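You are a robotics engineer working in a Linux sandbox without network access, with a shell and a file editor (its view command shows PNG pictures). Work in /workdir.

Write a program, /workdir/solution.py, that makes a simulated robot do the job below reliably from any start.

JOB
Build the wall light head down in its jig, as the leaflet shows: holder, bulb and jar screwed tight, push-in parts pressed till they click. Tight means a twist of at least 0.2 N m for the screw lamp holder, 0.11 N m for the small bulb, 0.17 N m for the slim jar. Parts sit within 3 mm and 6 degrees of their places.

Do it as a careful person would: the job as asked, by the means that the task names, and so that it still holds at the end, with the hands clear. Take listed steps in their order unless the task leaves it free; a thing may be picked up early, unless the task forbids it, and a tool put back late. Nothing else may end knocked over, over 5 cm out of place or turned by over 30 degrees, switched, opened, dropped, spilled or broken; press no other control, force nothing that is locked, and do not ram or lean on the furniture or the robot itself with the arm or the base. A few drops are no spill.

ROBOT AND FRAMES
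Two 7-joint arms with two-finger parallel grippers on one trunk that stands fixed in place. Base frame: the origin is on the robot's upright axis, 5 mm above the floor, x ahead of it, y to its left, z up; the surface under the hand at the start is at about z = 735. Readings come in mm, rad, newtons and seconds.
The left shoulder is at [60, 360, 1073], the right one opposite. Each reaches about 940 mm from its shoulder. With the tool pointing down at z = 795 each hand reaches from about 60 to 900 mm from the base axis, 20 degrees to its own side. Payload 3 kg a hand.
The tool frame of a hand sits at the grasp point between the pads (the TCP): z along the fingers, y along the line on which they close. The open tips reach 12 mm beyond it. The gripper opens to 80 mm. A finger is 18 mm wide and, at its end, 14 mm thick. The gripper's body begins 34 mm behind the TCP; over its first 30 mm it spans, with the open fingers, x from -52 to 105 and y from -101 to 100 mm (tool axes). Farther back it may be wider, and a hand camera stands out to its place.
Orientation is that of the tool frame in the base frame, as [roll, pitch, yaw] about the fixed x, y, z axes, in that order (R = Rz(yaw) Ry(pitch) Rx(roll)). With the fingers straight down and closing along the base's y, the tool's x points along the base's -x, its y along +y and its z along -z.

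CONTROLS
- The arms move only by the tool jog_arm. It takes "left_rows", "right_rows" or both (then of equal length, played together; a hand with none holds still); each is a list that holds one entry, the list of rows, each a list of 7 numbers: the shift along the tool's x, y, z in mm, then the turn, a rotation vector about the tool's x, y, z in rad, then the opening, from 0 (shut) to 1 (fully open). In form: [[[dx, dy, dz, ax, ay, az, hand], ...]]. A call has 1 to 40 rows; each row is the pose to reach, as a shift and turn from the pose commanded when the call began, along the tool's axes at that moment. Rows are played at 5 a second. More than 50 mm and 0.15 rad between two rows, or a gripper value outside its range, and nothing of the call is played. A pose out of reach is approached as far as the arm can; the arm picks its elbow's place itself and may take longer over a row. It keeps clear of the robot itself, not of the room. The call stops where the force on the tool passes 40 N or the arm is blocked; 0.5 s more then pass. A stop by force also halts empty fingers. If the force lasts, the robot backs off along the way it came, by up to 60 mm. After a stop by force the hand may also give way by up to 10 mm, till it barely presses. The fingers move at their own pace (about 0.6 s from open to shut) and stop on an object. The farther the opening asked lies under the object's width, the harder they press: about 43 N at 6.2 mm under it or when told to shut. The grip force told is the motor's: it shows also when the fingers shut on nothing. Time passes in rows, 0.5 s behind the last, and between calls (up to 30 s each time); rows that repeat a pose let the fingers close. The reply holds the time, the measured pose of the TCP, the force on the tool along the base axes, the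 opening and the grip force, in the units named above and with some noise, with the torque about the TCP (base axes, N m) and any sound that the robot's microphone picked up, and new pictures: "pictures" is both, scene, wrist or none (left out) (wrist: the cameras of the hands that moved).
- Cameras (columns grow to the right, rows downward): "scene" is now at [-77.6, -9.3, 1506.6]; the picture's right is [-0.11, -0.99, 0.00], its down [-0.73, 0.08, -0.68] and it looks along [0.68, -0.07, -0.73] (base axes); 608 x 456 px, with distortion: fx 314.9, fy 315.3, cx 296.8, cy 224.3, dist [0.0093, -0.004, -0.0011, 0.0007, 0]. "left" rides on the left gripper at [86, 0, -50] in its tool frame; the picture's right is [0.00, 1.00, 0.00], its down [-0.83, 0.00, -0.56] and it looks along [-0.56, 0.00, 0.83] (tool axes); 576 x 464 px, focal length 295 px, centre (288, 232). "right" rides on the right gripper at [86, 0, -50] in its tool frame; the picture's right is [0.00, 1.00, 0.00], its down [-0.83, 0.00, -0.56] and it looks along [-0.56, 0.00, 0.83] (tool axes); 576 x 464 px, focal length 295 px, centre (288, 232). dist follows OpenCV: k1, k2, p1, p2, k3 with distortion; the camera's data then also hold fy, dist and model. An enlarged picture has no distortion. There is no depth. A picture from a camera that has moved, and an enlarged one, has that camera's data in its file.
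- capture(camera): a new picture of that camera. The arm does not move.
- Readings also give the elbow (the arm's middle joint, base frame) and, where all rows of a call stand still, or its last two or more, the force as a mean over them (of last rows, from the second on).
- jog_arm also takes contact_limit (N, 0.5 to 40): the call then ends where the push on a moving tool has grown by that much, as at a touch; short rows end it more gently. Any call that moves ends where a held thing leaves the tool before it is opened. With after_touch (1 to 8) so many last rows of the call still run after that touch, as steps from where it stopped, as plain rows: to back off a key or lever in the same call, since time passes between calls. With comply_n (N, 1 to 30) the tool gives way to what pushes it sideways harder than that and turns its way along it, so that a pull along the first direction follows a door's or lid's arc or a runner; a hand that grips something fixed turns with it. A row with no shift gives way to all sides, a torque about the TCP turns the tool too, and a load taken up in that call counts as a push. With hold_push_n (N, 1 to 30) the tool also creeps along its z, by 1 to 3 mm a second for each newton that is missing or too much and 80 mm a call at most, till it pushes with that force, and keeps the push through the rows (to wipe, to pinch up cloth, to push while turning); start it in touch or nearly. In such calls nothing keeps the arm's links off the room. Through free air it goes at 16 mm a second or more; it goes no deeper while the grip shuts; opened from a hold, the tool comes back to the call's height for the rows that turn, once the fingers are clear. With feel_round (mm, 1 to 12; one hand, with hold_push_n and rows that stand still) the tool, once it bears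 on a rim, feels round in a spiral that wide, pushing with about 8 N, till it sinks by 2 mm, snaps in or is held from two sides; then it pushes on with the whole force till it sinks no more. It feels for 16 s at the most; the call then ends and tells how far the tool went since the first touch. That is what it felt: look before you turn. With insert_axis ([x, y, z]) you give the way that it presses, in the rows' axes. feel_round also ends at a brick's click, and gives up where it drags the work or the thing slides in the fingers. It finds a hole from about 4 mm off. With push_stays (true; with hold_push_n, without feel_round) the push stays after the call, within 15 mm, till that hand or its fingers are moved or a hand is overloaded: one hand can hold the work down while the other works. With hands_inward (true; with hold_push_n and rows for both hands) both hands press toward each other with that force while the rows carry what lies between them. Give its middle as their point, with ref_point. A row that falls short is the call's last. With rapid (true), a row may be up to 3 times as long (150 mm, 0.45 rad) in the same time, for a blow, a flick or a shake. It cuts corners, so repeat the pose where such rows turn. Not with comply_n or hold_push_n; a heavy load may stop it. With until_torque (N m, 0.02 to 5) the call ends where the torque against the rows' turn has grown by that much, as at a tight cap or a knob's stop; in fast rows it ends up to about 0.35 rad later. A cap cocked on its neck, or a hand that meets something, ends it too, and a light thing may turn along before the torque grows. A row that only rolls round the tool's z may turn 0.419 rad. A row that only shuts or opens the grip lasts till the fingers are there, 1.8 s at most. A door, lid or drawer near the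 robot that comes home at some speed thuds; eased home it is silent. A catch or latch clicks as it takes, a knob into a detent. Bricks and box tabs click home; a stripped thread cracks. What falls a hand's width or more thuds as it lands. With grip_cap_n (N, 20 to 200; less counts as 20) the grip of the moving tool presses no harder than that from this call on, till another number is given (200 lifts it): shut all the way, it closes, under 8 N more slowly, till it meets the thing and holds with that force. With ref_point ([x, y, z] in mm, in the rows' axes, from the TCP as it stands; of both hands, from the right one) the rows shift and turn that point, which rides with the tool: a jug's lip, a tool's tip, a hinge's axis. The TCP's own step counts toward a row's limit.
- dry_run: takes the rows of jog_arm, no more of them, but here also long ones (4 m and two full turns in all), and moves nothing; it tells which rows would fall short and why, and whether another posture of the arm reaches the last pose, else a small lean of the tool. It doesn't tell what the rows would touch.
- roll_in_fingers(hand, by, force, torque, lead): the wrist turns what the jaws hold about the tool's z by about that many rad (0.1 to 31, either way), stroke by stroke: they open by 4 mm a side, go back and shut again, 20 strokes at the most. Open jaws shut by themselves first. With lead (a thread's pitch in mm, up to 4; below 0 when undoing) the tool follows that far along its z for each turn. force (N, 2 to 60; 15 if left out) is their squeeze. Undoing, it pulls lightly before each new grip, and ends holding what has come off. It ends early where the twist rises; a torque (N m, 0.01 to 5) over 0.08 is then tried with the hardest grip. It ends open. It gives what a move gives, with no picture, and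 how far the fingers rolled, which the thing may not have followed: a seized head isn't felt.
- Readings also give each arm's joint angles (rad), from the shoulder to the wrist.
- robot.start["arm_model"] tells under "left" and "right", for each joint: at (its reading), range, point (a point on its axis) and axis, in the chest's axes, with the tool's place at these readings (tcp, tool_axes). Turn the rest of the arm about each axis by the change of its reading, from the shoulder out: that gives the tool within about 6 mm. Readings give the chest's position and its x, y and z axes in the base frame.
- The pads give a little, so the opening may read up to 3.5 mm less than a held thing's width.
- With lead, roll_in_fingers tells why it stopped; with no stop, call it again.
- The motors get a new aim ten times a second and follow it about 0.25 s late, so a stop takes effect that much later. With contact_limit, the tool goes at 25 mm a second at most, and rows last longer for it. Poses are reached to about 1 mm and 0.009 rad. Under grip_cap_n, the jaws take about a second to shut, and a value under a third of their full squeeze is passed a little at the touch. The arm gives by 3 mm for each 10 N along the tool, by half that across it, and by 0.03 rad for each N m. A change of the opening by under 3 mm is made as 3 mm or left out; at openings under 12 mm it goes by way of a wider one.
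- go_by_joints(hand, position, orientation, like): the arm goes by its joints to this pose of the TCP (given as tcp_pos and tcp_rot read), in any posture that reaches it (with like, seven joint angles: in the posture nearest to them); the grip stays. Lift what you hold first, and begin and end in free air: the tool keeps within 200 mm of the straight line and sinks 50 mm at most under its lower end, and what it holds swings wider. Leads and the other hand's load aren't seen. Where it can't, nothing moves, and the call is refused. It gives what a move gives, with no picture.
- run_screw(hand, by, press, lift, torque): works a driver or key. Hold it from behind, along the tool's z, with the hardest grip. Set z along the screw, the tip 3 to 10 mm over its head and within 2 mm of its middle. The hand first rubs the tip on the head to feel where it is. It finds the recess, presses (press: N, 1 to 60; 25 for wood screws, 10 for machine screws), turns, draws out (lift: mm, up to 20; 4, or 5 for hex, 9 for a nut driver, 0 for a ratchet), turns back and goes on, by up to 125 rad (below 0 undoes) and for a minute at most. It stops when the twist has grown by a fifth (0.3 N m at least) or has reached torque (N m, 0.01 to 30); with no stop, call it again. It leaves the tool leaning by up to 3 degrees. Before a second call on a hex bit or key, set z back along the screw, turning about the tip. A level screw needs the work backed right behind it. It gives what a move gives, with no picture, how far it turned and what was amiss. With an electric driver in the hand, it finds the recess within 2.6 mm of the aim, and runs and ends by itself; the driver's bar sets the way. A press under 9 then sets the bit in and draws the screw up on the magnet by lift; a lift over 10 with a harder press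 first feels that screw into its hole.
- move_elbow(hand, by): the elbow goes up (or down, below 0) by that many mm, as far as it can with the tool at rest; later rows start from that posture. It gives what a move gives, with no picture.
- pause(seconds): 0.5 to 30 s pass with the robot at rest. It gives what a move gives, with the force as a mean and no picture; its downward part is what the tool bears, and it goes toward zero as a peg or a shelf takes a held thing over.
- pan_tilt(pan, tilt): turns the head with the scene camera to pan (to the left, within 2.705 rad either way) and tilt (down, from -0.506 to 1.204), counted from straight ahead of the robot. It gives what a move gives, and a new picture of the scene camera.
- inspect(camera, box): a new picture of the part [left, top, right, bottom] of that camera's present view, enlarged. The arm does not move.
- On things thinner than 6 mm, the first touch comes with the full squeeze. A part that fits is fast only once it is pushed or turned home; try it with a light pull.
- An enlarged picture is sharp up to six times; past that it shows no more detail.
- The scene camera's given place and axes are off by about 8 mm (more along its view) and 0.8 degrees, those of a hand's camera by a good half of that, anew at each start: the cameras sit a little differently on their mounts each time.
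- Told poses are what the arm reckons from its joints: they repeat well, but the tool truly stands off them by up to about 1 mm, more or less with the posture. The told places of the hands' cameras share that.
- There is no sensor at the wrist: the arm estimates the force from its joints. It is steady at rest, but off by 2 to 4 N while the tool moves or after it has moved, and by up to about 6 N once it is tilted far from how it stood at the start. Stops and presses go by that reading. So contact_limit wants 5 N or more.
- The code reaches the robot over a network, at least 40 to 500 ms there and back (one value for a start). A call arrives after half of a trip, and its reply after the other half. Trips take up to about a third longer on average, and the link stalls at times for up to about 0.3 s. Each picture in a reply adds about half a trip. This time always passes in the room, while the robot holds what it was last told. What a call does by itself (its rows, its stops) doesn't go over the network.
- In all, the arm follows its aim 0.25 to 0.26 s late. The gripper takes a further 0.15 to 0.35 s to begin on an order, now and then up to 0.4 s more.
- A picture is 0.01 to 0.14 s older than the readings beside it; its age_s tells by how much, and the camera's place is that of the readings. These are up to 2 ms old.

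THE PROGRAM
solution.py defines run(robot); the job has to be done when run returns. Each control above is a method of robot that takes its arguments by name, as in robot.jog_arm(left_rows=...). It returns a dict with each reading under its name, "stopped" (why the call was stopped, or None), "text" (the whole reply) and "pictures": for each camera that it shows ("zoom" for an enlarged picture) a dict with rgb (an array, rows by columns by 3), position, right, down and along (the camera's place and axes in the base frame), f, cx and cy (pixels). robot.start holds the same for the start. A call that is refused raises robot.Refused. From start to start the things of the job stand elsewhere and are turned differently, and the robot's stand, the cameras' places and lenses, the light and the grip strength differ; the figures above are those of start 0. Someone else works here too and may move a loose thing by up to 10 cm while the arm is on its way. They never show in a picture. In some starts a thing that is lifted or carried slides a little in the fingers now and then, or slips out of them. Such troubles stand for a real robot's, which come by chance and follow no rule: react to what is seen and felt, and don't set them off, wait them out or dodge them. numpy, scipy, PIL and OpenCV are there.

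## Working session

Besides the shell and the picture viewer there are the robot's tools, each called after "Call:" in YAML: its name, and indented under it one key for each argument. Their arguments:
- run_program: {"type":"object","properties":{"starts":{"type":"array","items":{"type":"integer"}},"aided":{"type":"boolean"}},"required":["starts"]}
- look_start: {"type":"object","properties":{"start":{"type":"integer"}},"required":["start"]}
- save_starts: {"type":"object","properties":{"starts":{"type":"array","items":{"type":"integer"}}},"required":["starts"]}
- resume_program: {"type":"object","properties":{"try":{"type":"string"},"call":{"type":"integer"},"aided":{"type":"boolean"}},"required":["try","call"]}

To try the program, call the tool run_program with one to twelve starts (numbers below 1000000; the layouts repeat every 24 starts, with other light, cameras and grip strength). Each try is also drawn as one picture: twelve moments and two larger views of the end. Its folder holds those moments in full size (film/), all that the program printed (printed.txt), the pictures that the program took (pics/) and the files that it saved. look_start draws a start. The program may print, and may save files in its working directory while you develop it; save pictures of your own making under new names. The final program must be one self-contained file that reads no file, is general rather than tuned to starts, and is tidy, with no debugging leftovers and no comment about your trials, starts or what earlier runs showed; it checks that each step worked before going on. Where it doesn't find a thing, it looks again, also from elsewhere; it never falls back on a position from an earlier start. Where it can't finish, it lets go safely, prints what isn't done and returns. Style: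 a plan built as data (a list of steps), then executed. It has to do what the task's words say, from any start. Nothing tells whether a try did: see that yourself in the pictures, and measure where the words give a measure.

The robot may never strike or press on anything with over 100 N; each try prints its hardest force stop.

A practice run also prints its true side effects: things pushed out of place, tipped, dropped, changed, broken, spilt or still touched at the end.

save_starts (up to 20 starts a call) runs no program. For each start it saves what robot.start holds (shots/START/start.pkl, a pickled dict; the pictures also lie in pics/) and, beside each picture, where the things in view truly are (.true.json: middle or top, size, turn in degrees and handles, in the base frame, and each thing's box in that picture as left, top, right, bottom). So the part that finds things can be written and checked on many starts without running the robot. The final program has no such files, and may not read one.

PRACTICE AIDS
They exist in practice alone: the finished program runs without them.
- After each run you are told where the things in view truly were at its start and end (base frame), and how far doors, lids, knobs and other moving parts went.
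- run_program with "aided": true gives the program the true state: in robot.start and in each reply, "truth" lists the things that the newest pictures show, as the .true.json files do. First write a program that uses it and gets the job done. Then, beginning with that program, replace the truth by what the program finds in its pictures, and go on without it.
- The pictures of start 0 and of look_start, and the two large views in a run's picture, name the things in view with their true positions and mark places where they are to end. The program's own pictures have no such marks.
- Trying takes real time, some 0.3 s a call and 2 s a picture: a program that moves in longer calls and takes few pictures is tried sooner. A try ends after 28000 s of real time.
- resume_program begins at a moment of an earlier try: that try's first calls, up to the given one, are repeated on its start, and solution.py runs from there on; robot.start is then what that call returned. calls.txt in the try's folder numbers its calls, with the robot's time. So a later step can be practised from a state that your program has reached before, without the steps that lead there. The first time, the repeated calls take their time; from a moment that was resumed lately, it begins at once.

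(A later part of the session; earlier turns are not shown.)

```bash
cd /workdir && cat src/30_fit.py src/35_search.py
```

```text
# ---------------------------------------------------------------- fitting models to pictures

PALENESS = np.array([-0.72, 0, 1])  # of red, green and blue; nil for wood, in light and in shade


class Offset:
    """A small correction of a camera's pose."""

    def __init__(self):
        self.place = np.eye(4)


class View:
    """One picture, with the camera's pose and the hands where they stood when it was taken."""

    def __init__(self, picture, mount, slack, hands):
        self.rgb = np.ascontiguousarray(picture["rgb"], dtype=np.uint8)
        axes = np.array([picture["right"], picture["down"], picture["along"]]).T
        self.told = pose(picture["position"], Rotation.from_matrix(axes).as_matrix())
        self.f, self.centre = picture["f"], np.array([picture["cx"], picture["cy"]]) - 0.5
        self.size = np.array(self.rgb.shape[1::-1])
        self.mount, self.slack, self.hands = mount, slack, hands

    @property
    def camera(self):
        return self.told @ self.mount.place @ self.slack.place

    def pixels(self, local):
        return self.f * local[..., :2] / np.maximum(local[..., 2:], 1) + self.centre

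    def project(self, points):
        return self.pixels(apply(inv(self.camera), points))

    def inside(self, pixels, margin=3):
        return ((pixels > margin) & (pixels < self.size - 1 - margin)).all(axis=-1)

    def remoteness(self, point):
        """The distance of a point from the camera, and more if it is hidden or not well in the picture."""
        aside = np.abs(2 * self.project(point) / self.size - 1).max()
        return norm(point - self.camera[:3, 3]) + 200 * min(aside, 2) ** 8 + 300 * (not self.sees(point[None], [])[0])

    def on_level(self, pixels, height):
        """Where the rays through pixels meet a level plane."""
        flat = (np.asarray(pixels, float) - self.centre) / self.f
        camera = self.camera
        rays = flat @ camera[:3, :2].T + camera[:3, 2]
        return camera[:3, 3] + rays * (height - camera[2, 3]) / np.minimum(rays[..., 2:], -0.05)

    def sees(self, points, things):
        """Which points no thing and no hand hides."""
        return in_sight(self.camera[:3, 3], points, [*things, *self.hands])

    def contour(self, thing, others, most):
        """Visible outline points of a thing in its own frame, their normals in the picture, and which are faint."""
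        local = inv(self.camera) @ thing.place
        points, tangents, outward = thing.shape.outline(inv(local)[:3, 3])
        pixels = self.pixels(apply(local, points))
        run = self.pixels(apply(local, points + tangents)) - pixels
        long = np.linalg.norm(run, axis=1) * apply(local, points)[:, 2] / self.f > 0.25
        keep = np.flatnonzero(self.inside(pixels) & long)
        keep = keep[sample(len(keep), 2 * most)]
        shown, faint = thing.shape.showing(inv(local)[:3, 3], points[keep], outward[keep])
        shown[shown] = self.sees(apply(thing.place, points + 0.15 * outward)[keep[shown]], others)
        return points[keep[shown]], unit(run[keep[shown], ::-1] * (1, -1)), faint[shown]

    def edges(self, pixels, normals, reach, glass):
        """For each outline pixel, how far along its normal the picture's edge lies, and how clear it is."""
        scale = 4 if reach >= 20 else 2 if reach >= 9 or glass else 1
        channels = np.column_stack([np.eye(3), PALENESS * (4 if glass else 1.5)]).astype(np.float32)
        steps = np.arange(-int(reach / scale) - 4, int(reach / scale) + 5) * scale
        line = pixels[:, None] + steps[:, None] * normals[:, None]
        aside = 2 * scale * (normals[:, ::-1] * (1, -1))[:, None]
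        low, high = np.maximum([line.min(axis=(0, 1)) - 5 * scale, line.max(axis=(0, 1)) + 6 * scale], 0).astype(int)
        patch = cv2.GaussianBlur(self.rgb[low[1]:high[1], low[0]:high[0]], (0, 0), 0.7 * scale)
        left, middle, right = (cv2.remap(patch, (line + k * aside - low).astype(np.float32), None,
                                         cv2.INTER_LINEAR, borderMode=cv2.BORDER_REPLICATE) @ channels
                               for k in (-1, 0, 1))
        profile = (left + middle + right) / 3
        slope = np.linalg.norm(profile[:, 2:] - profile[:, :-2], axis=2)
        askew = np.linalg.norm(right - left, axis=2)[:, 2:-2] / 2
        before, here, after = slope[:, :-2], slope[:, 1:-1], slope[:, 2:]
        contrast = np.maximum(here - askew - np.percentile(slope, 20, axis=1, keepdims=True), 0)
        contrast /= 40 + profile[:, 2:-2, :3].mean(axis=2)
        clear = contrast ** 2 / (contrast ** 2 + 0.05 ** 2) * (here >= before) * (here > after)
        merit = clear * contrast ** 0.3 * np.exp(-(steps[2:-2] / reach) ** 2)
        best = np.arange(len(pixels)), merit.argmax(axis=1)
        bend = np.minimum(before[best] + after[best] - 2 * here[best], -1e-3)
        return steps[2:-2][best[1]] + scale * np.clip((before[best] - after[best]) / (2 * bend), -1, 1), clear[best]


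Match = namedtuple("Match", "view thing points normals faint found clear grain")


def match(view, thing, others, reach, most=120):
    """Pairs the outline of a thing with the edges of a picture up to reach mm away."""
    points, normals, faint = view.contour(thing, [other for other in others if other is not thing], most)
    if len(points) < 6:
        return None
    local = apply(inv(view.camera) @ thing.place, points)
    grain = np.median(local[:, 2]) / view.f
    pixels = view.pixels(local)
    offsets, clear = view.edges(pixels, normals, float(np.clip(reach / grain, 2.5, 60)), thing.shape.colour == GLASS)
    return Match(view, thing, points, normals, faint, (pixels * normals).sum(axis=1) + offsets, clear, grain)


def misses(pair):
    local = apply(inv(pair.view.camera) @ pair.thing.place, pair.points)
    return (pair.view.pixels(local) * pair.normals).sum(axis=1) - pair.found, local


def share_found(pairs):
    hits, lacks = 0.0, 8.0
    for pair in pairs:
        found = pair.clear / (1 + (misses(pair)[0] / max(1.0, 0.3 / pair.grain)) ** 4)
        hits, lacks = hits + found.sum(), lacks + (1 - found) @ np.where(pair.faint, 0.3, 1)
    return hits / (hits + lacks)


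def orange_found(views, thing):
    """How red the pictures are where a thing is orange, which tells its two ends apart."""
    points = apply(thing.place, thing.shape.skin[thing.shape.skin[:, 6] == ORANGE, :3])
    if not views or not len(points):
        return 0.0
    red, _, blue = np.vstack([cv2.remap(view.rgb, view.project(points)[None].astype(np.float32), None, cv2.INTER_LINEAR)[0]
                              for view in views]).T + 10.0
    return np.mean((red - blue) / (red + blue))


def leeway(place, angle, height=None, lean=None):
    """How far a pose may be off: along x and y, about z, along z, and about x and y."""
    height, lean = place if height is None else height, angle if lean is None else lean
    return np.array([place, place, height, lean, lean, angle], float)


SLACK = leeway(0.25, 0.0008)


def members(item):
    return item if isinstance(item, tuple) else (item,)


def sensitivities(pair, local, items):
    """How the misses of a match change with a shift and a turn of each item."""
    push = np.column_stack([pair.normals, -(pair.normals * local[:, :2]).sum(axis=1) / local[:, 2]])
    push *= pair.view.f / local[:, 2:]
    jacobian = np.zeros((len(push), len(items), 6))
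    for k, item in enumerate(items):
        if item in (pair.view.mount, pair.view.slack):
            jacobian[:, k] = -np.hstack([push, np.cross(local, push)])
        elif pair.thing in members(item):
            way = push @ pair.view.camera[:3, :3].T
            jacobian[:, k] = np.hstack([way, np.cross(apply(pair.thing.place, pair.points) - members(item)[0].middle, way)])
    return jacobian.reshape(len(push), -1)


def fit(views, things, free, others=(), reaches=(4, 2, 1, 0.5), most=120):
    """Moves things and cameras till the outlines lie on the pictures' edges.

    free maps each camera offset, thing, or tuple of things that move as one, to its leeway.
    Returns the share of each thing's outline that was found.
    """
    stiff = np.concatenate([np.zeros(0), *free.values()]) ** -2.0
    moved = np.zeros(len(stiff))
    others = list(dict.fromkeys([*things, *others]))
    for reach in reaches:
        pairs = [match(view, thing, others, reach, most) for view in views for thing in things]
        pairs = [pair for pair in pairs if pair]
        for width in (0.6, 0.35, 0.2) if free else ():
            normal, pull = np.diag(stiff), stiff * moved
            for pair in pairs:
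                miss, local = misses(pair)
                jacobian = sensitivities(pair, local, free)
                sigma = max(0.6, width * reach / pair.grain)
                weight = pair.clear / (1 + (miss / sigma) ** 2 / 2) ** 2 / (1.5 + 0.5 * sigma) ** 2
                normal += jacobian.T @ (jacobian * weight[:, None])
                pull += jacobian.T @ (weight * miss)
            steps = -np.linalg.solve(normal, pull)
            moved += steps
            for item, step in zip(free, steps.reshape(-1, 6)):
                if isinstance(item, Offset):
                    item.place = item.place @ pose(step[:3], turn(step[3:]))
                    continue
                change = pose(step[:3]) @ turn_about(members(item)[0].middle, step[3:])
                for thing in members(item):
                    thing.place = change @ thing.place
    return [share_found([pair for pair in pairs if pair.thing is thing]) for thing in things]


# ---------------------------------------------------------------- searching pictures for a shape

BEARINGS = 8
LARGE = 230.0  # a thing of this radius shows only in part in each overview


def ramp(value, zero, one):
    return np.clip((value - zero) / (one - zero), 0, 1)


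def square(size):
    return np.ones((int(size) | 1,) * 2, np.uint8)


def widened(edges, size):
    """The strongest edge round each spot, in a picture shrunk by size."""
    return cv2.blur(cv2.dilate(cv2.blur(edges, (3, 3)), square(1.5 * size)), (size + 1, size + 1))[::size, ::size]


class Clues:
    """How well each spot of an overview suits each colour and each direction of edge."""

    def __init__(self, view):
        self.view = view
        red, green, blue = cv2.split(np.log(cv2.GaussianBlur(view.rgb.astype(np.float32), (0, 0), 1.3) + 8))
        tones = cv2.merge([green, red - green, green - blue])[::2, ::2]
        warm = tones[(tones[..., 1] > 0.04) & (tones[..., 2] > 0.08)]
        light, redness, yellowness = cv2.split(tones - np.median(warm[::7] if len(warm) else tones[0], axis=0))
        self.warmth = redness + yellowness
        plain = ramp(self.warmth, -0.09, -0.19)
        colours = {WHITE: ramp(self.warmth, -0.05, -0.15) * ramp(light, -0.7, -0.2), STEEL: plain,
                   GREY: plain * ramp(light, 0.55, 0.3),
                   BLACK: np.maximum(plain * ramp(light, 0.25, 0), ramp(light, -1, -1.4)),
                   RED: ramp(redness - yellowness, 0.25, 0.45), BRASS: ramp(yellowness - redness, 0.14, 0.24),
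                   ORANGE: ramp(np.minimum(redness, yellowness), 0.08, 0.2)}
        colours[WOOD] = colours[GLASS] = 1 - np.max(list(colours.values()), axis=0)
        self.colours = np.array([255 * colours[key] for key in sorted(colours)], np.uint8)
        slopes = [cv2.Sobel(tone, -1, 1, 0) + 1j * cv2.Sobel(tone, -1, 0, 1)
                  for tone in (1.6 * green, 5 * cv2.GaussianBlur(red - blue, (0, 0), 1.5))]
        squared = sum(slope ** 2 for slope in slopes)
        power = np.abs(squared) + 1e-9
        strength = power ** 2 / (power ** 2 + max(14 * np.median(power[::4, ::4]), 0.02) ** 2)
        edges = [np.uint8(255 * strength * ramp(np.real(squared * np.exp(-2j * PI * k / BEARINGS)) / power, 0.65, 0.88))
                 for k in range(BEARINGS)]
        self.edges = {level: np.array([widened(layer, 2 ** level) for layer in edges]) for level in range(1, 6)}
        self.table = self.free = self.table_top()

    def table_top(self):
        """The hull of the large patches of wood."""
        wood = cv2.erode(np.uint8(self.colours[WOOD, ::4, ::4] > 200), square(3))
        patches = cv2.findContours(wood, cv2.RETR_EXTERNAL, cv2.CHAIN_APPROX_SIMPLE)[0]
        large = [patch for patch in patches if cv2.contourArea(patch) > 0.02 * wood.size]
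        top = np.zeros_like(wood)
        if large:
            cv2.fillConvexPoly(top, cv2.convexHull(np.vstack(large)), 1)
        return cv2.dilate(top, square(3))[None]

    def uncovered(self, things, height):
        """Where a level plane shows between the things and the hands, in a picture shrunk by 8."""
        grid = np.stack(np.meshgrid(*(np.arange(0, side, 8) for side in self.view.size)), axis=-1)
        return np.uint8(self.view.sees(self.view.on_level(grid.reshape(-1, 2), height), things)).reshape(grid.shape[:2])

    def leave_out(self, things, height):
        """Keeps the search off known things, but not off the platforms, on which parts may lie."""
        shown = (self.uncovered([thing for thing in things if thing.name not in PLATFORMS], height)
                 & self.uncovered([thing for thing in things if thing.name == "jig"], height + PLATFORMS["jig"] + 1))
        self.free = cv2.erode(shown, square(3), borderValue=0) & self.table

    def mark_glass(self, boards, height):
        """Glass shows as a patch less warm than the table or the board behind it."""
        bare = self.uncovered(boards, height)
        shown = self.free[0] > 0
        board, table = (np.median([0, *self.warmth[::4, ::4][shown & (bare == kind)]]) for kind in (0, 1))
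        usual = cv2.resize(np.where(bare, table, board), self.warmth.shape[::-1])
        self.colours[GLASS] = 255 * ramp(cv2.blur(self.warmth, (3, 3)) - usual, -0.015, -0.05)

    def read(self, maps, layers, pixels):
        scale = round(self.view.size[0] / maps.shape[2])
        column = np.clip((pixels[..., 0] / scale + 0.5).astype(int), 0, maps.shape[2] - 1)
        row = np.clip((pixels[..., 1] / scale + 0.5).astype(int), 0, maps.shape[1] - 1)
        return maps[layers, row, column]

    def loose(self, colour, pixels):
        """How far pixels on the table show a colour that no known thing accounts for."""
        return self.read(self.colours, colour, pixels) / 255 * self.read(self.free, 0, pixels)

    def tally(self, shape, place, shifts, tolerance):
        """For each shift of a shape: outline found, outline in sight, colour found, colour in sight."""
        view = self.view
        local = inv(view.camera) @ place
        outline, tangents, skin, colours = shape.looks(inv(local)[:3, 3])
        shifts = (shifts @ view.camera[:3, :3]).astype(np.float32)[:, None]
        run = view.pixels(apply(local, outline + tangents)) - view.pixels(apply(local, outline))
        bearings = np.round(np.arctan2(run[:, 0], -run[:, 1]) / PI * BEARINGS).astype(int) % BEARINGS
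        level = int(np.clip(np.round(np.log2(1.3 * tolerance * view.f / max(local[2, 3], 50))), 1, 5))
        sums = []
        for points, maps, layers in ((outline, self.edges[level], bearings), (skin, self.colours, colours)):
            pixels = view.pixels(apply(local, points).astype(np.float32) + shifts)
            free = self.read(self.free, 0, pixels)
            sums += [(self.read(maps, layers, pixels) * free).mean(axis=1) / 255, free.mean(axis=1)]
        return np.array(sums)

    def overlap(self, thing, others):
        """The area where a thing's colours show within its silhouette, and that of both taken together."""
        view, shape = self.view, thing.shape
        local = inv(view.camera) @ thing.place
        grain = max(apply(local, shape.middle)[2], 50) / view.f
        corners = view.pixels(apply(local, shape.points[::5]))
        low, high = np.clip([corners.min(axis=0) - 10 / grain, corners.max(axis=0) + 10 / grain], 0, view.size)
        step = max(2, shape.radius / grain / 30)
        grid = np.stack(np.meshgrid(*(np.arange(a, b + 1, step) for a, b in zip(low, high))), axis=-1)
        eye, rays = inv(local)[:3, 3], columns((grid.reshape(-1, 2) - view.centre) / view.f, [1]) @ local[:3, :3]
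        depth, colour = shape.hit(eye, rays)
        inside = np.isfinite(depth)
        halo = cv2.dilate(np.uint8(inside).reshape(grid.shape[:2]), square(20 / grain / step)).ravel() > inside
        inside &= self.read(self.table, 0, grid).ravel() > 0
        inside[inside] = view.sees(apply(thing.place, eye + rays[inside] * depth[inside, None]), others)
        within, around = grid.reshape(-1, 2)[inside], grid.reshape(-1, 2)[halo & (shape.colour != WOOD)]
        shown = self.read(self.colours, colour[inside], within) / 255
        areas = np.array([shown.sum(), len(shown) + 0.5 * self.loose(shape.colour, around).sum()])
        return areas * (step * grain) ** 2 + (0, 0.08 * shape.radius ** 2)


def resting(shape, attitude):
    """The pose of a shape that lies on the origin in the given attitude."""
    middle = apply(attitude, shape.middle)
    return pose((-middle[0], -middle[1], -apply(attitude, shape.points)[:, 2].min()), attitude)


def tumbled(shape):
    """All the attitudes in which a shape may come to rest after a fall."""
    planes, centre = ConvexHull(shape.edges[:, :3]).equations, shape.centre
    heights = -planes @ [*centre, 1]
    downs = []
    for k in heights.argsort():
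        normal = planes[k, :3]
        down = np.array([0, -norm(normal[:2]), normal[2]]) if shape.round else normal
        if ((planes @ [*centre + heights[k] * normal, 1]).max() < 0.02 * shape.radius
                and all(down @ other < 0.96 for other in downs)):
            downs.append(down)
    return [turn(swing(down - 1e-6 * Y, -Z)) for down in downs]


def nearest(clues, point, count):
    return sorted(clues, key=lambda clue: clue.view.remoteness(point))[:count]


def sunk(thing, others):
    """How deep a thing would reach into the others."""
    points = apply(thing.place, thing.shape.points[sample(len(thing.shape.points), 400)])
    return -min([other.distance(points, 0) for other in others], default=0)


def stride(shape):
    return max(3.0, shape.radius / 11)


def candidates(clues, shape, attitudes, grounds, cell, others):
    """The poses in which a shape suits the pictures best, on square cells of ground; no two are alike."""
    step = stride(shape)
    ticks = spread(-cell / 2, cell / 2, step)
    shifts = np.array(list(itertools.product(ticks, ticks, [0])))
    around = grounds[:, None, :3, 3] + shifts * (1 + shape.radius / cell) + min(shape.high - shape.low) / 2 * Z
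    shown = sum(clue.loose(shape.colour, clue.view.project(around)) for clue in clues)
    seen = sum(clue.read(clue.free, 0, clue.view.project(around)) for clue in clues)
    places = []
    for attitude in attitudes:
        yaws = [0] if shape.round and abs(attitude[2, 2]) > 0.99 else spread(0, 2 * PI, 1.6 * step / shape.radius)
        places += [turn(yaw * Z) @ resting(shape, attitude) for yaw in yaws]
    found = []
    for ground in grounds[(shown > 0.5 * seen + 0.2).sum(axis=1) > 2]:
        near = nearest(clues, ground[:3, 3], 3 if shape.radius < LARGE else 9)
        for place in ground @ np.array(places):
            outline, outline_seen, colour, colour_seen = sum(clue.tally(shape, place, shifts, 0.7 * step)
                                                             for clue in near)
            merit = outline / (outline_seen + 0.3) * (0.3 + colour / (colour_seen + 0.3))
            found.append((merit.max(), pose(shifts[merit.argmax()]) @ place))
    best, middle = [], pose(shape.middle)
    for _, place in sorted(found, key=lambda entry: -entry[0])[:400]:
        if (len(best) < 10 and all(np.greater(gap(place @ middle, other @ middle), (3 * step, 0.5)).any() for other in best)
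                and (shape.colour != GLASS or sunk(Thing("guess", shape, shift(z=3) @ place), others) < 2.5)):
            best.append(place)
    return best


def likeliest(clues, shape, guesses, others, play):
    """The merit, from 0 to 1, and the pose of the best of the guesses once they are fitted; play is their leeway."""

    def judged(place, reach):
        thing = Thing("guess", shape, place)
        near = nearest(clues, thing.middle, 5 if shape.radius < LARGE else 12)
        share, = fit([clue.view for clue in near], [thing], {thing: play}, others, np.geomspace(reach, 1.3, 5), most=70)
        common, whole = sum(clue.overlap(thing, others) for clue in near)
        return share ** 0.6 * (common / whole) ** 1.5 * ramp(sunk(thing, others), 7, 2.5), thing.place

    def best():
        return max(tried, key=lambda entry: entry[0])

    tried = [judged(place, 1.3 * stride(shape)) for place in guesses]
    if not tried:
        return 0.0, None
    if shape is SHAPES["leaflet"]:  # the lines between its pictures look like its edges
        tried += [judged(best()[1] @ shift(y=y), 9) for y in spread(-135, 135, 13)]
    chance, centre = np.random.default_rng(0), shape.centre
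    for pivot in (None, None, None, centre, shape.middle, None, None, None):
        place = best()[1]
        nudge = chance.normal(size=6) * np.minimum(play, leeway(1.5, 2.5 / shape.radius))
        change = turn_about(apply(place, centre), nudge[3:]) if pivot is None else turn_about(apply(place, pivot), PI * Z)
        tried.append(judged(pose(nudge[:3]) @ change @ place, 3 + 0.4 * stride(shape)))
    return best()
```

```bash
cd /workdir && cat src/60_bench.py src/70_hands.py
```

```text
# ---------------------------------------------------------------- what is where

FIXTURES = {"jig": leeway(10, 0.15, 5, 0.001), "leaflet": leeway(15, 0.15, 4, 0.03),
            "left board": leeway(15, 0.15, 0.05, 0.0003), "right board": leeway(15, 0.15, 0.05, 0.0003)}
LOOSE = leeway(4, 0.15)
PAIRS = ("disc", "connector")
CRADLED = {"left board": "hood", "right board": "plate"}
TABLE = Shape(Block(WOOD, (250, 1100), (-900, 900), (-60, 0)), step=400)
# From the jig, which stands in the middle of the table: the wall at its left end and the side table at its right end.
SURROUNDINGS = Shape(Block(GREY, (-900, 900), (690, 1200), (0, 1200)), Block(WHITE, (-300, 900), (-1200, -720), (0, 200)),
                     step=900)


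class Bench:
    """The table and the things on it, as far as the cameras have shown them."""

    def __init__(self):
        self.things, self.stack = [], []
        self.height = 735.0

    def named(self, *names):
        return [thing for thing in self.things if thing.name in names]

    @property
    def jig(self):
        return self.things[0]

    @property
    def boards(self):
        return self.named("left board", "right board")

    @property
    def surroundings(self):
        return [Thing("surroundings", SURROUNDINGS, pose(jig.place[:3, 3])) for jig in self.named("jig")]

    def besides(self, *things):
        """The table and all that is on it and round it, but for the given things."""
        return [Thing("table", TABLE, shift(z=self.height)), *self.surroundings,
                *(thing for thing in self.things if thing not in things)]

    def brink(self, point):
        """How far a point lies beyond the nearest platform's edge, the way out over that edge, and its height."""
        edges = [(np.inf, X, 0.0)]
        for platform in self.named(*PLATFORMS):
            local, box = apply(inv(platform.place), point)[:2], platform.shape.boxes[0, :2]
            over = np.concatenate([box[:, 0] - local, local - box[:, 1]])
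            edges.append((over.max(), platform.place[:3, :3] @ [-X, -Y, X, Y][over.argmax()], PLATFORMS[platform.name]))
        return min(edges, key=lambda edge: edge[0])

    def teeters(self, part):
        """Whether a part lies on the very edge of a platform, from where it could roll away."""
        beyond, _, rise = self.brink(apply(part.place, part.shape.centre))
        lowest = apply(part.place, part.shape.points)[:, 2].min()
        return part.shape.round and abs(part.place[2, 2]) < 0.5 and beyond > -3 and lowest > self.height + rise - 2.5

    def grounds(self, shape, middle, reach, cell):
        """Frames of the surfaces in each cell: the table, a platform, or the slope from its edge down."""
        frames = []
        for x, y in itertools.product(*(at + spread(-far, far, cell) for at, far in zip(middle, reach))):
            beyond, out, rise = self.brink((x, y, self.height))
            if beyond > -cell / 2:
                frames.append(shift(x, y, self.height))
            if beyond < cell / 2:
                frames.append(shift(x, y, self.height + rise))
            elif self.things and len(self.boards) < 2:
                frames.append(shift(x, y, self.height + BOARD))
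            if abs(beyond - shape.radius / 3) < (cell + shape.radius) / 2:
                slope = turn(min(0.4, 0.8 * rise / shape.radius) * np.cross(Z, out))
                frames.append(shift(x, y, self.height + 0.67 * rise) @ slope)
        return np.array(frames)

    def find(self, name, clues, middle, reach, fallen=False, hints=()):
        """Adds the likeliest such thing within reach (along x and y) of middle, if it is likely enough."""
        shape = SHAPES[name]
        cell = np.clip(1.3 * shape.radius, 40, 150)
        for clue in clues:
            clue.leave_out(self.things, self.height)
            if shape.colour == GLASS:
                clue.mark_glass(self.named(*PLATFORMS), self.height)
        if name in CRADLED:
            guesses = [shift(*part.place[:2, 3], self.height + BOARD) @ turn((quarter * PI / 2 + yaw) * Z)
                       for part in self.named(CRADLED[name]) for quarter in range(4) for yaw in spread(-0.25, 0.25, 0.1)]
        else:
            guesses = candidates(clues, shape, tumbled(shape) if fallen else ATTITUDES[name],
                                 self.grounds(shape, middle, reach, cell), cell, self.things)
        merit, place = likeliest(clues, shape, [*guesses, *hints], self.things, FIXTURES.get(name, LOOSE))
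        found = merit > (0.35 if name == "jig" else 0.1 if name in FIXTURES else 0.27)
        if found:
            self.things.append(Thing(name, LEAFLET_STAND if name == "leaflet" else shape, place))
        return found

    def calibrate(self, clues, things, reaches):
        """Finds how the cameras truly sit on the hands, from things seen in many postures."""
        views = [clue.view for clue in clues]
        free = {thing: FIXTURES.get(thing.name, LOOSE) for thing in things}
        free.update({view.mount: leeway(8, 0.02) for view in views})
        if max(reaches) < 4:
            free.update({view.slack: SLACK for view in views})
        fit(views, things, free, self.things, reaches)
        self.height = self.jig.place[2, 3]

    def lacks(self, name):
        return len(self.named(name)) < 1 + (name in PAIRS)

    def take_stock(self, clues, names, fallen=False):
        """Looks in the overviews for such things, all round the jig."""
        middle = self.jig.middle
        for name in names:
            area = (middle + 300 * X, (150, 260)) if name == "leaflet" else (middle - 30 * X, (320, 620))
            while self.lacks(name) and self.find(name, clues, *area, fallen):
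                pass

    def map_out(self, clues):
        """Calibrates the cameras on the jig and the large parts, then finds all the rest."""
        self.stack = [self.jig]
        self.calibrate(clues, [self.jig], (16, 12, 9, 7, 5, 4, 3, 2))
        self.calibrate(clues, [self.jig], (2, 1.5, 1))
        self.take_stock(clues, ["leaflet", "hood", "left board", "pipe", "plate", "right board", "disc"])
        self.calibrate(clues, self.named("jig", "hood", "pipe", "disc"), (3, 2, 1.5, 1))
        self.take_stock(clues, ATTITUDES)

    def map_again(self, clues, missing):
        """Finds the loose parts afresh, and the missing one in whatever way it lies."""
        self.things = [thing for thing in self.things if thing in self.stack or thing.name in FIXTURES]
        self.take_stock(clues, ATTITUDES)
        self.take_stock(clues, [missing], fallen=True)


# ---------------------------------------------------------------- getting about and looking

MARGIN, TRUNK_CLEARANCE = 18.0, 200.0

# Where the left camera stands from the jig for an overview, its bearing and its tilt; the right one mirrors them.
OUTLOOKS = [((-210, 130, 380), 0, 0.35), ((-270, 0, 250), 0, -0.45), ((-25, -150, 300), 1.4, 0), ((-20, 0, 330), 0, 0.5),
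            ((60, 36, 300), -2.6, 0.2), ((-25, 150, 300), -1.4, 0), ((-30, 400, 330), -1.4, 0),
            ((-30, 300, 380), 0, 0.15), ((-210, 330, 380), 0, 0.4)]


def outward(bearing, elevation):
    return (turn(bearing * Z) @ turn(-elevation * Y))[:3, 0]


class Hands:
    """Takes the hands from place to place clear of everything, and looks with their cameras."""

    def __init__(self, rig, bench):
        self.rig, self.bench = rig, bench

    def obstacles(self):
        return self.bench.besides(*(arm.held for arm in self.rig.arms))

    def route(self, arm, goal):
        """A way to goal over all that stands between; None if it is out of reach or the other arm is in the way."""
        (posture,), (cost,) = arm.chain.solve(goal)
        if np.isinf(cost):
            return None
        poses, postures = arm.sweep(goal, posture)
        obstacles = [thing for thing in self.obstacles() if thing.shape is not SURROUNDINGS]
        other = arm.other.ground() + self.bench.surroundings
        for tool, joints in zip(poses, postures):
            while room_between(arm.body(tool, joints), obstacles, MARGIN) < MARGIN:
                tool[2, 3] += 15
        heights = cv2.dilate(poses[:, 2, 3].copy(), np.ones(3)).ravel()
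        poses[:, 2, 3] = np.minimum(np.maximum.accumulate(heights), np.maximum.accumulate(heights[::-1])[::-1])
        rooms = [room_between(arm.body(tool, joints), other, MARGIN) for tool, joints in zip(poses, postures)]
        rows = paced([arm.pose, *poses, goal], 0.6 if arm.held else 1.0)
        tight = min(rooms) < max(min(rooms[0], rooms[-1]) - 6, min(rooms[0], 4))
        return None if tight or arm.would_meet(rows) else rows

    def travel(self, arm, goal):
        """Takes a hand to goal; the other one makes room if it is empty."""
        route = self.route(arm, goal)
        if not arm.other.held and (route is None or arm.crosses(goal, arm.chain.solve(goal)[0])):
            self.park(arm.other)
            route = self.route(arm, goal)
        if route is None:
            self.park(arm)
            route = self.route(arm, goal)
        self.drive(arm, route)

    def drive(self, arm, route):
        """Follows a route with the elbow up, in legs that are the shorter the nearer the elbow is to the wall."""
        if route is None:
            raise Trouble(f"there is no free way for the {arm.name} hand")
        while route:
            arm.raise_elbow()
            room = min([thing.distance(arm.read("elbow")[None], 900) for thing in self.bench.surroundings], default=200)
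            count = max(3, int((room - 100) / 20))
            arm.follow(route[:count])
            route = route[count:]

    def parking(self, arm):
        aside = max([400, *(arm.side * jig.place[1, 3] + 520 for jig in self.bench.named("jig"))])
        return arm.aimed(np.array([430, arm.side * aside, self.bench.height + 380]), 0, 0.2)

    def park(self, arm):
        """Takes a hand to its own side, edging away from the other arm first where that is needed."""
        if gap(arm.pose, self.parking(arm))[0] < 10:
            return
        route = self.route(arm, self.parking(arm))
        for way in (arm.side * Y, -arm.pose[:3, 2], Z, X, arm.side * Y, Z):
            escape = route is None and self.route(arm, pose(90 * way) @ arm.pose)
            if escape:
                self.drive(arm, escape)
                route = self.route(arm, self.parking(arm))
        self.drive(arm, route)

    def overview(self, arm, eye, bearing, tilt):
        """The clues in an overview from about there; none if the arm cannot get there."""
        inward = unit((arm.chain.points[0] - eye) * (1, 1, 0))
        goals = [arm.aimed(eye + way * inward, bearing, tilt) for way in (0, 50, -50, 100, -100)]
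        costs = arm.chain.solve(goals)[1] + 0.7 * np.arange(len(goals))
        if np.isinf(costs.min()):
            return []
        try:
            self.travel(arm, goals[costs.argmin()])
        except Trouble:
            return []
        return [Clues(arm.overview())]

    def find_jig(self):
        for arm in self.rig.arms:
            self.park(arm)
        for x, arm in itertools.product((420, 520), self.rig.arms):
            clues = self.overview(arm, np.array([x, arm.side * 120, self.bench.height + 390]), 0, 0.3)
            if clues and self.bench.find("jig", clues, (620, 0), (230, 280)):
                return
        raise Trouble("the jig was not found")

    def survey(self):
        """The clues in overviews of the whole table, taken with both cameras."""
        clues = []
        for arm in self.rig.arms:
            self.park(arm.other)
            for eye, bearing, tilt in OUTLOOKS:
                eye = self.bench.jig.place[:3, 3] + np.multiply(eye, (1, arm.side, 1))
                clues += self.overview(arm, eye, arm.side * bearing, tilt)
        return clues

    def vantages(self, arm, points, eyes, distances):
        """Tool poses and postures that show the points from another side than the eyes do, the best first."""
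        target, hiding = points.mean(axis=0), self.bench.things + arm.other.body()[:3]
        spots = []
        for bearing, elevation, far in itertools.product(spread(0, 2 * PI, PI / 7), (0.25, 0.55, 0.95), distances):
            out = outward(bearing, elevation)
            across = min([norm(np.cross(out, unit(eye - target))) for eye in eyes], default=1)
            if (target + far * out)[0] > TRUNK_CLEARANCE:
                spots.append((in_sight(target + far * out, points, hiding).mean() * min(across, 0.9) * (1 - far / 2000)
                              * (1 - 0.4 * abs(elevation - 0.55)), bearing, elevation, far))
        spots = sorted(spots, reverse=True)[:50]
        goals, costs = [], []
        for (worth, bearing, elevation, far), roll, dip in itertools.product(spots, (0, 0.9, -0.9, 1.8, -1.8, PI), (0, 0.4)):
            facing = turn(bearing * Z) @ turn(-(elevation + PI / 2) * Y) @ turn((roll - PI / 2) * Z) @ turn(dip * X)
            goals.append(pose(target + far * outward(bearing, elevation), facing) @ inv(arm.told))
            costs.append(5 * (1 - worth / max(spots[0][0], 0.01)))
        postures, effort = arm.chain.solve(goals)
        costs = costs + effort + 0.25 * np.abs(postures - arm.joints).max(axis=1)
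        return [(goals[k], postures[k]) for k in costs.argsort() if np.isfinite(costs[k])]

    def watch(self, arm, points, eyes=(), keep_out=()):
        """Takes an empty hand to where its camera shows the points well; tells whether there is such a place."""
        obstacles = self.obstacles() + arm.other.ground() + list(keep_out)
        free = (goal for distances in ((210, 310), (430,), (560,))
                for goal, joints in self.vantages(arm, points[sample(len(points), 40)], eyes, distances)
                if not arm.crosses(goal, joints) and room_between(arm.body(goal, joints), obstacles, 27) >= 27)
        for goal in itertools.islice(free, 12):
            try:
                self.drive(arm, self.route(arm, goal))
                return True
            except Trouble:
                continue
        return False

    def close_ups(self, arm, thing, count, views=()):
        """Adds close-ups of a thing from so many more sides to the views."""
        views = list(views)
        for _ in range(count):
            if self.watch(arm, apply(thing.place, thing.shape.points), [view.camera[:3, 3] for view in views]):
                views += arm.close_ups((thing.middle, thing.shape.radius + 12))
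        return views

    def nearer(self, point):
        return min(self.rig.arms, key=lambda arm: norm(point - arm.chain.points[0]))
```

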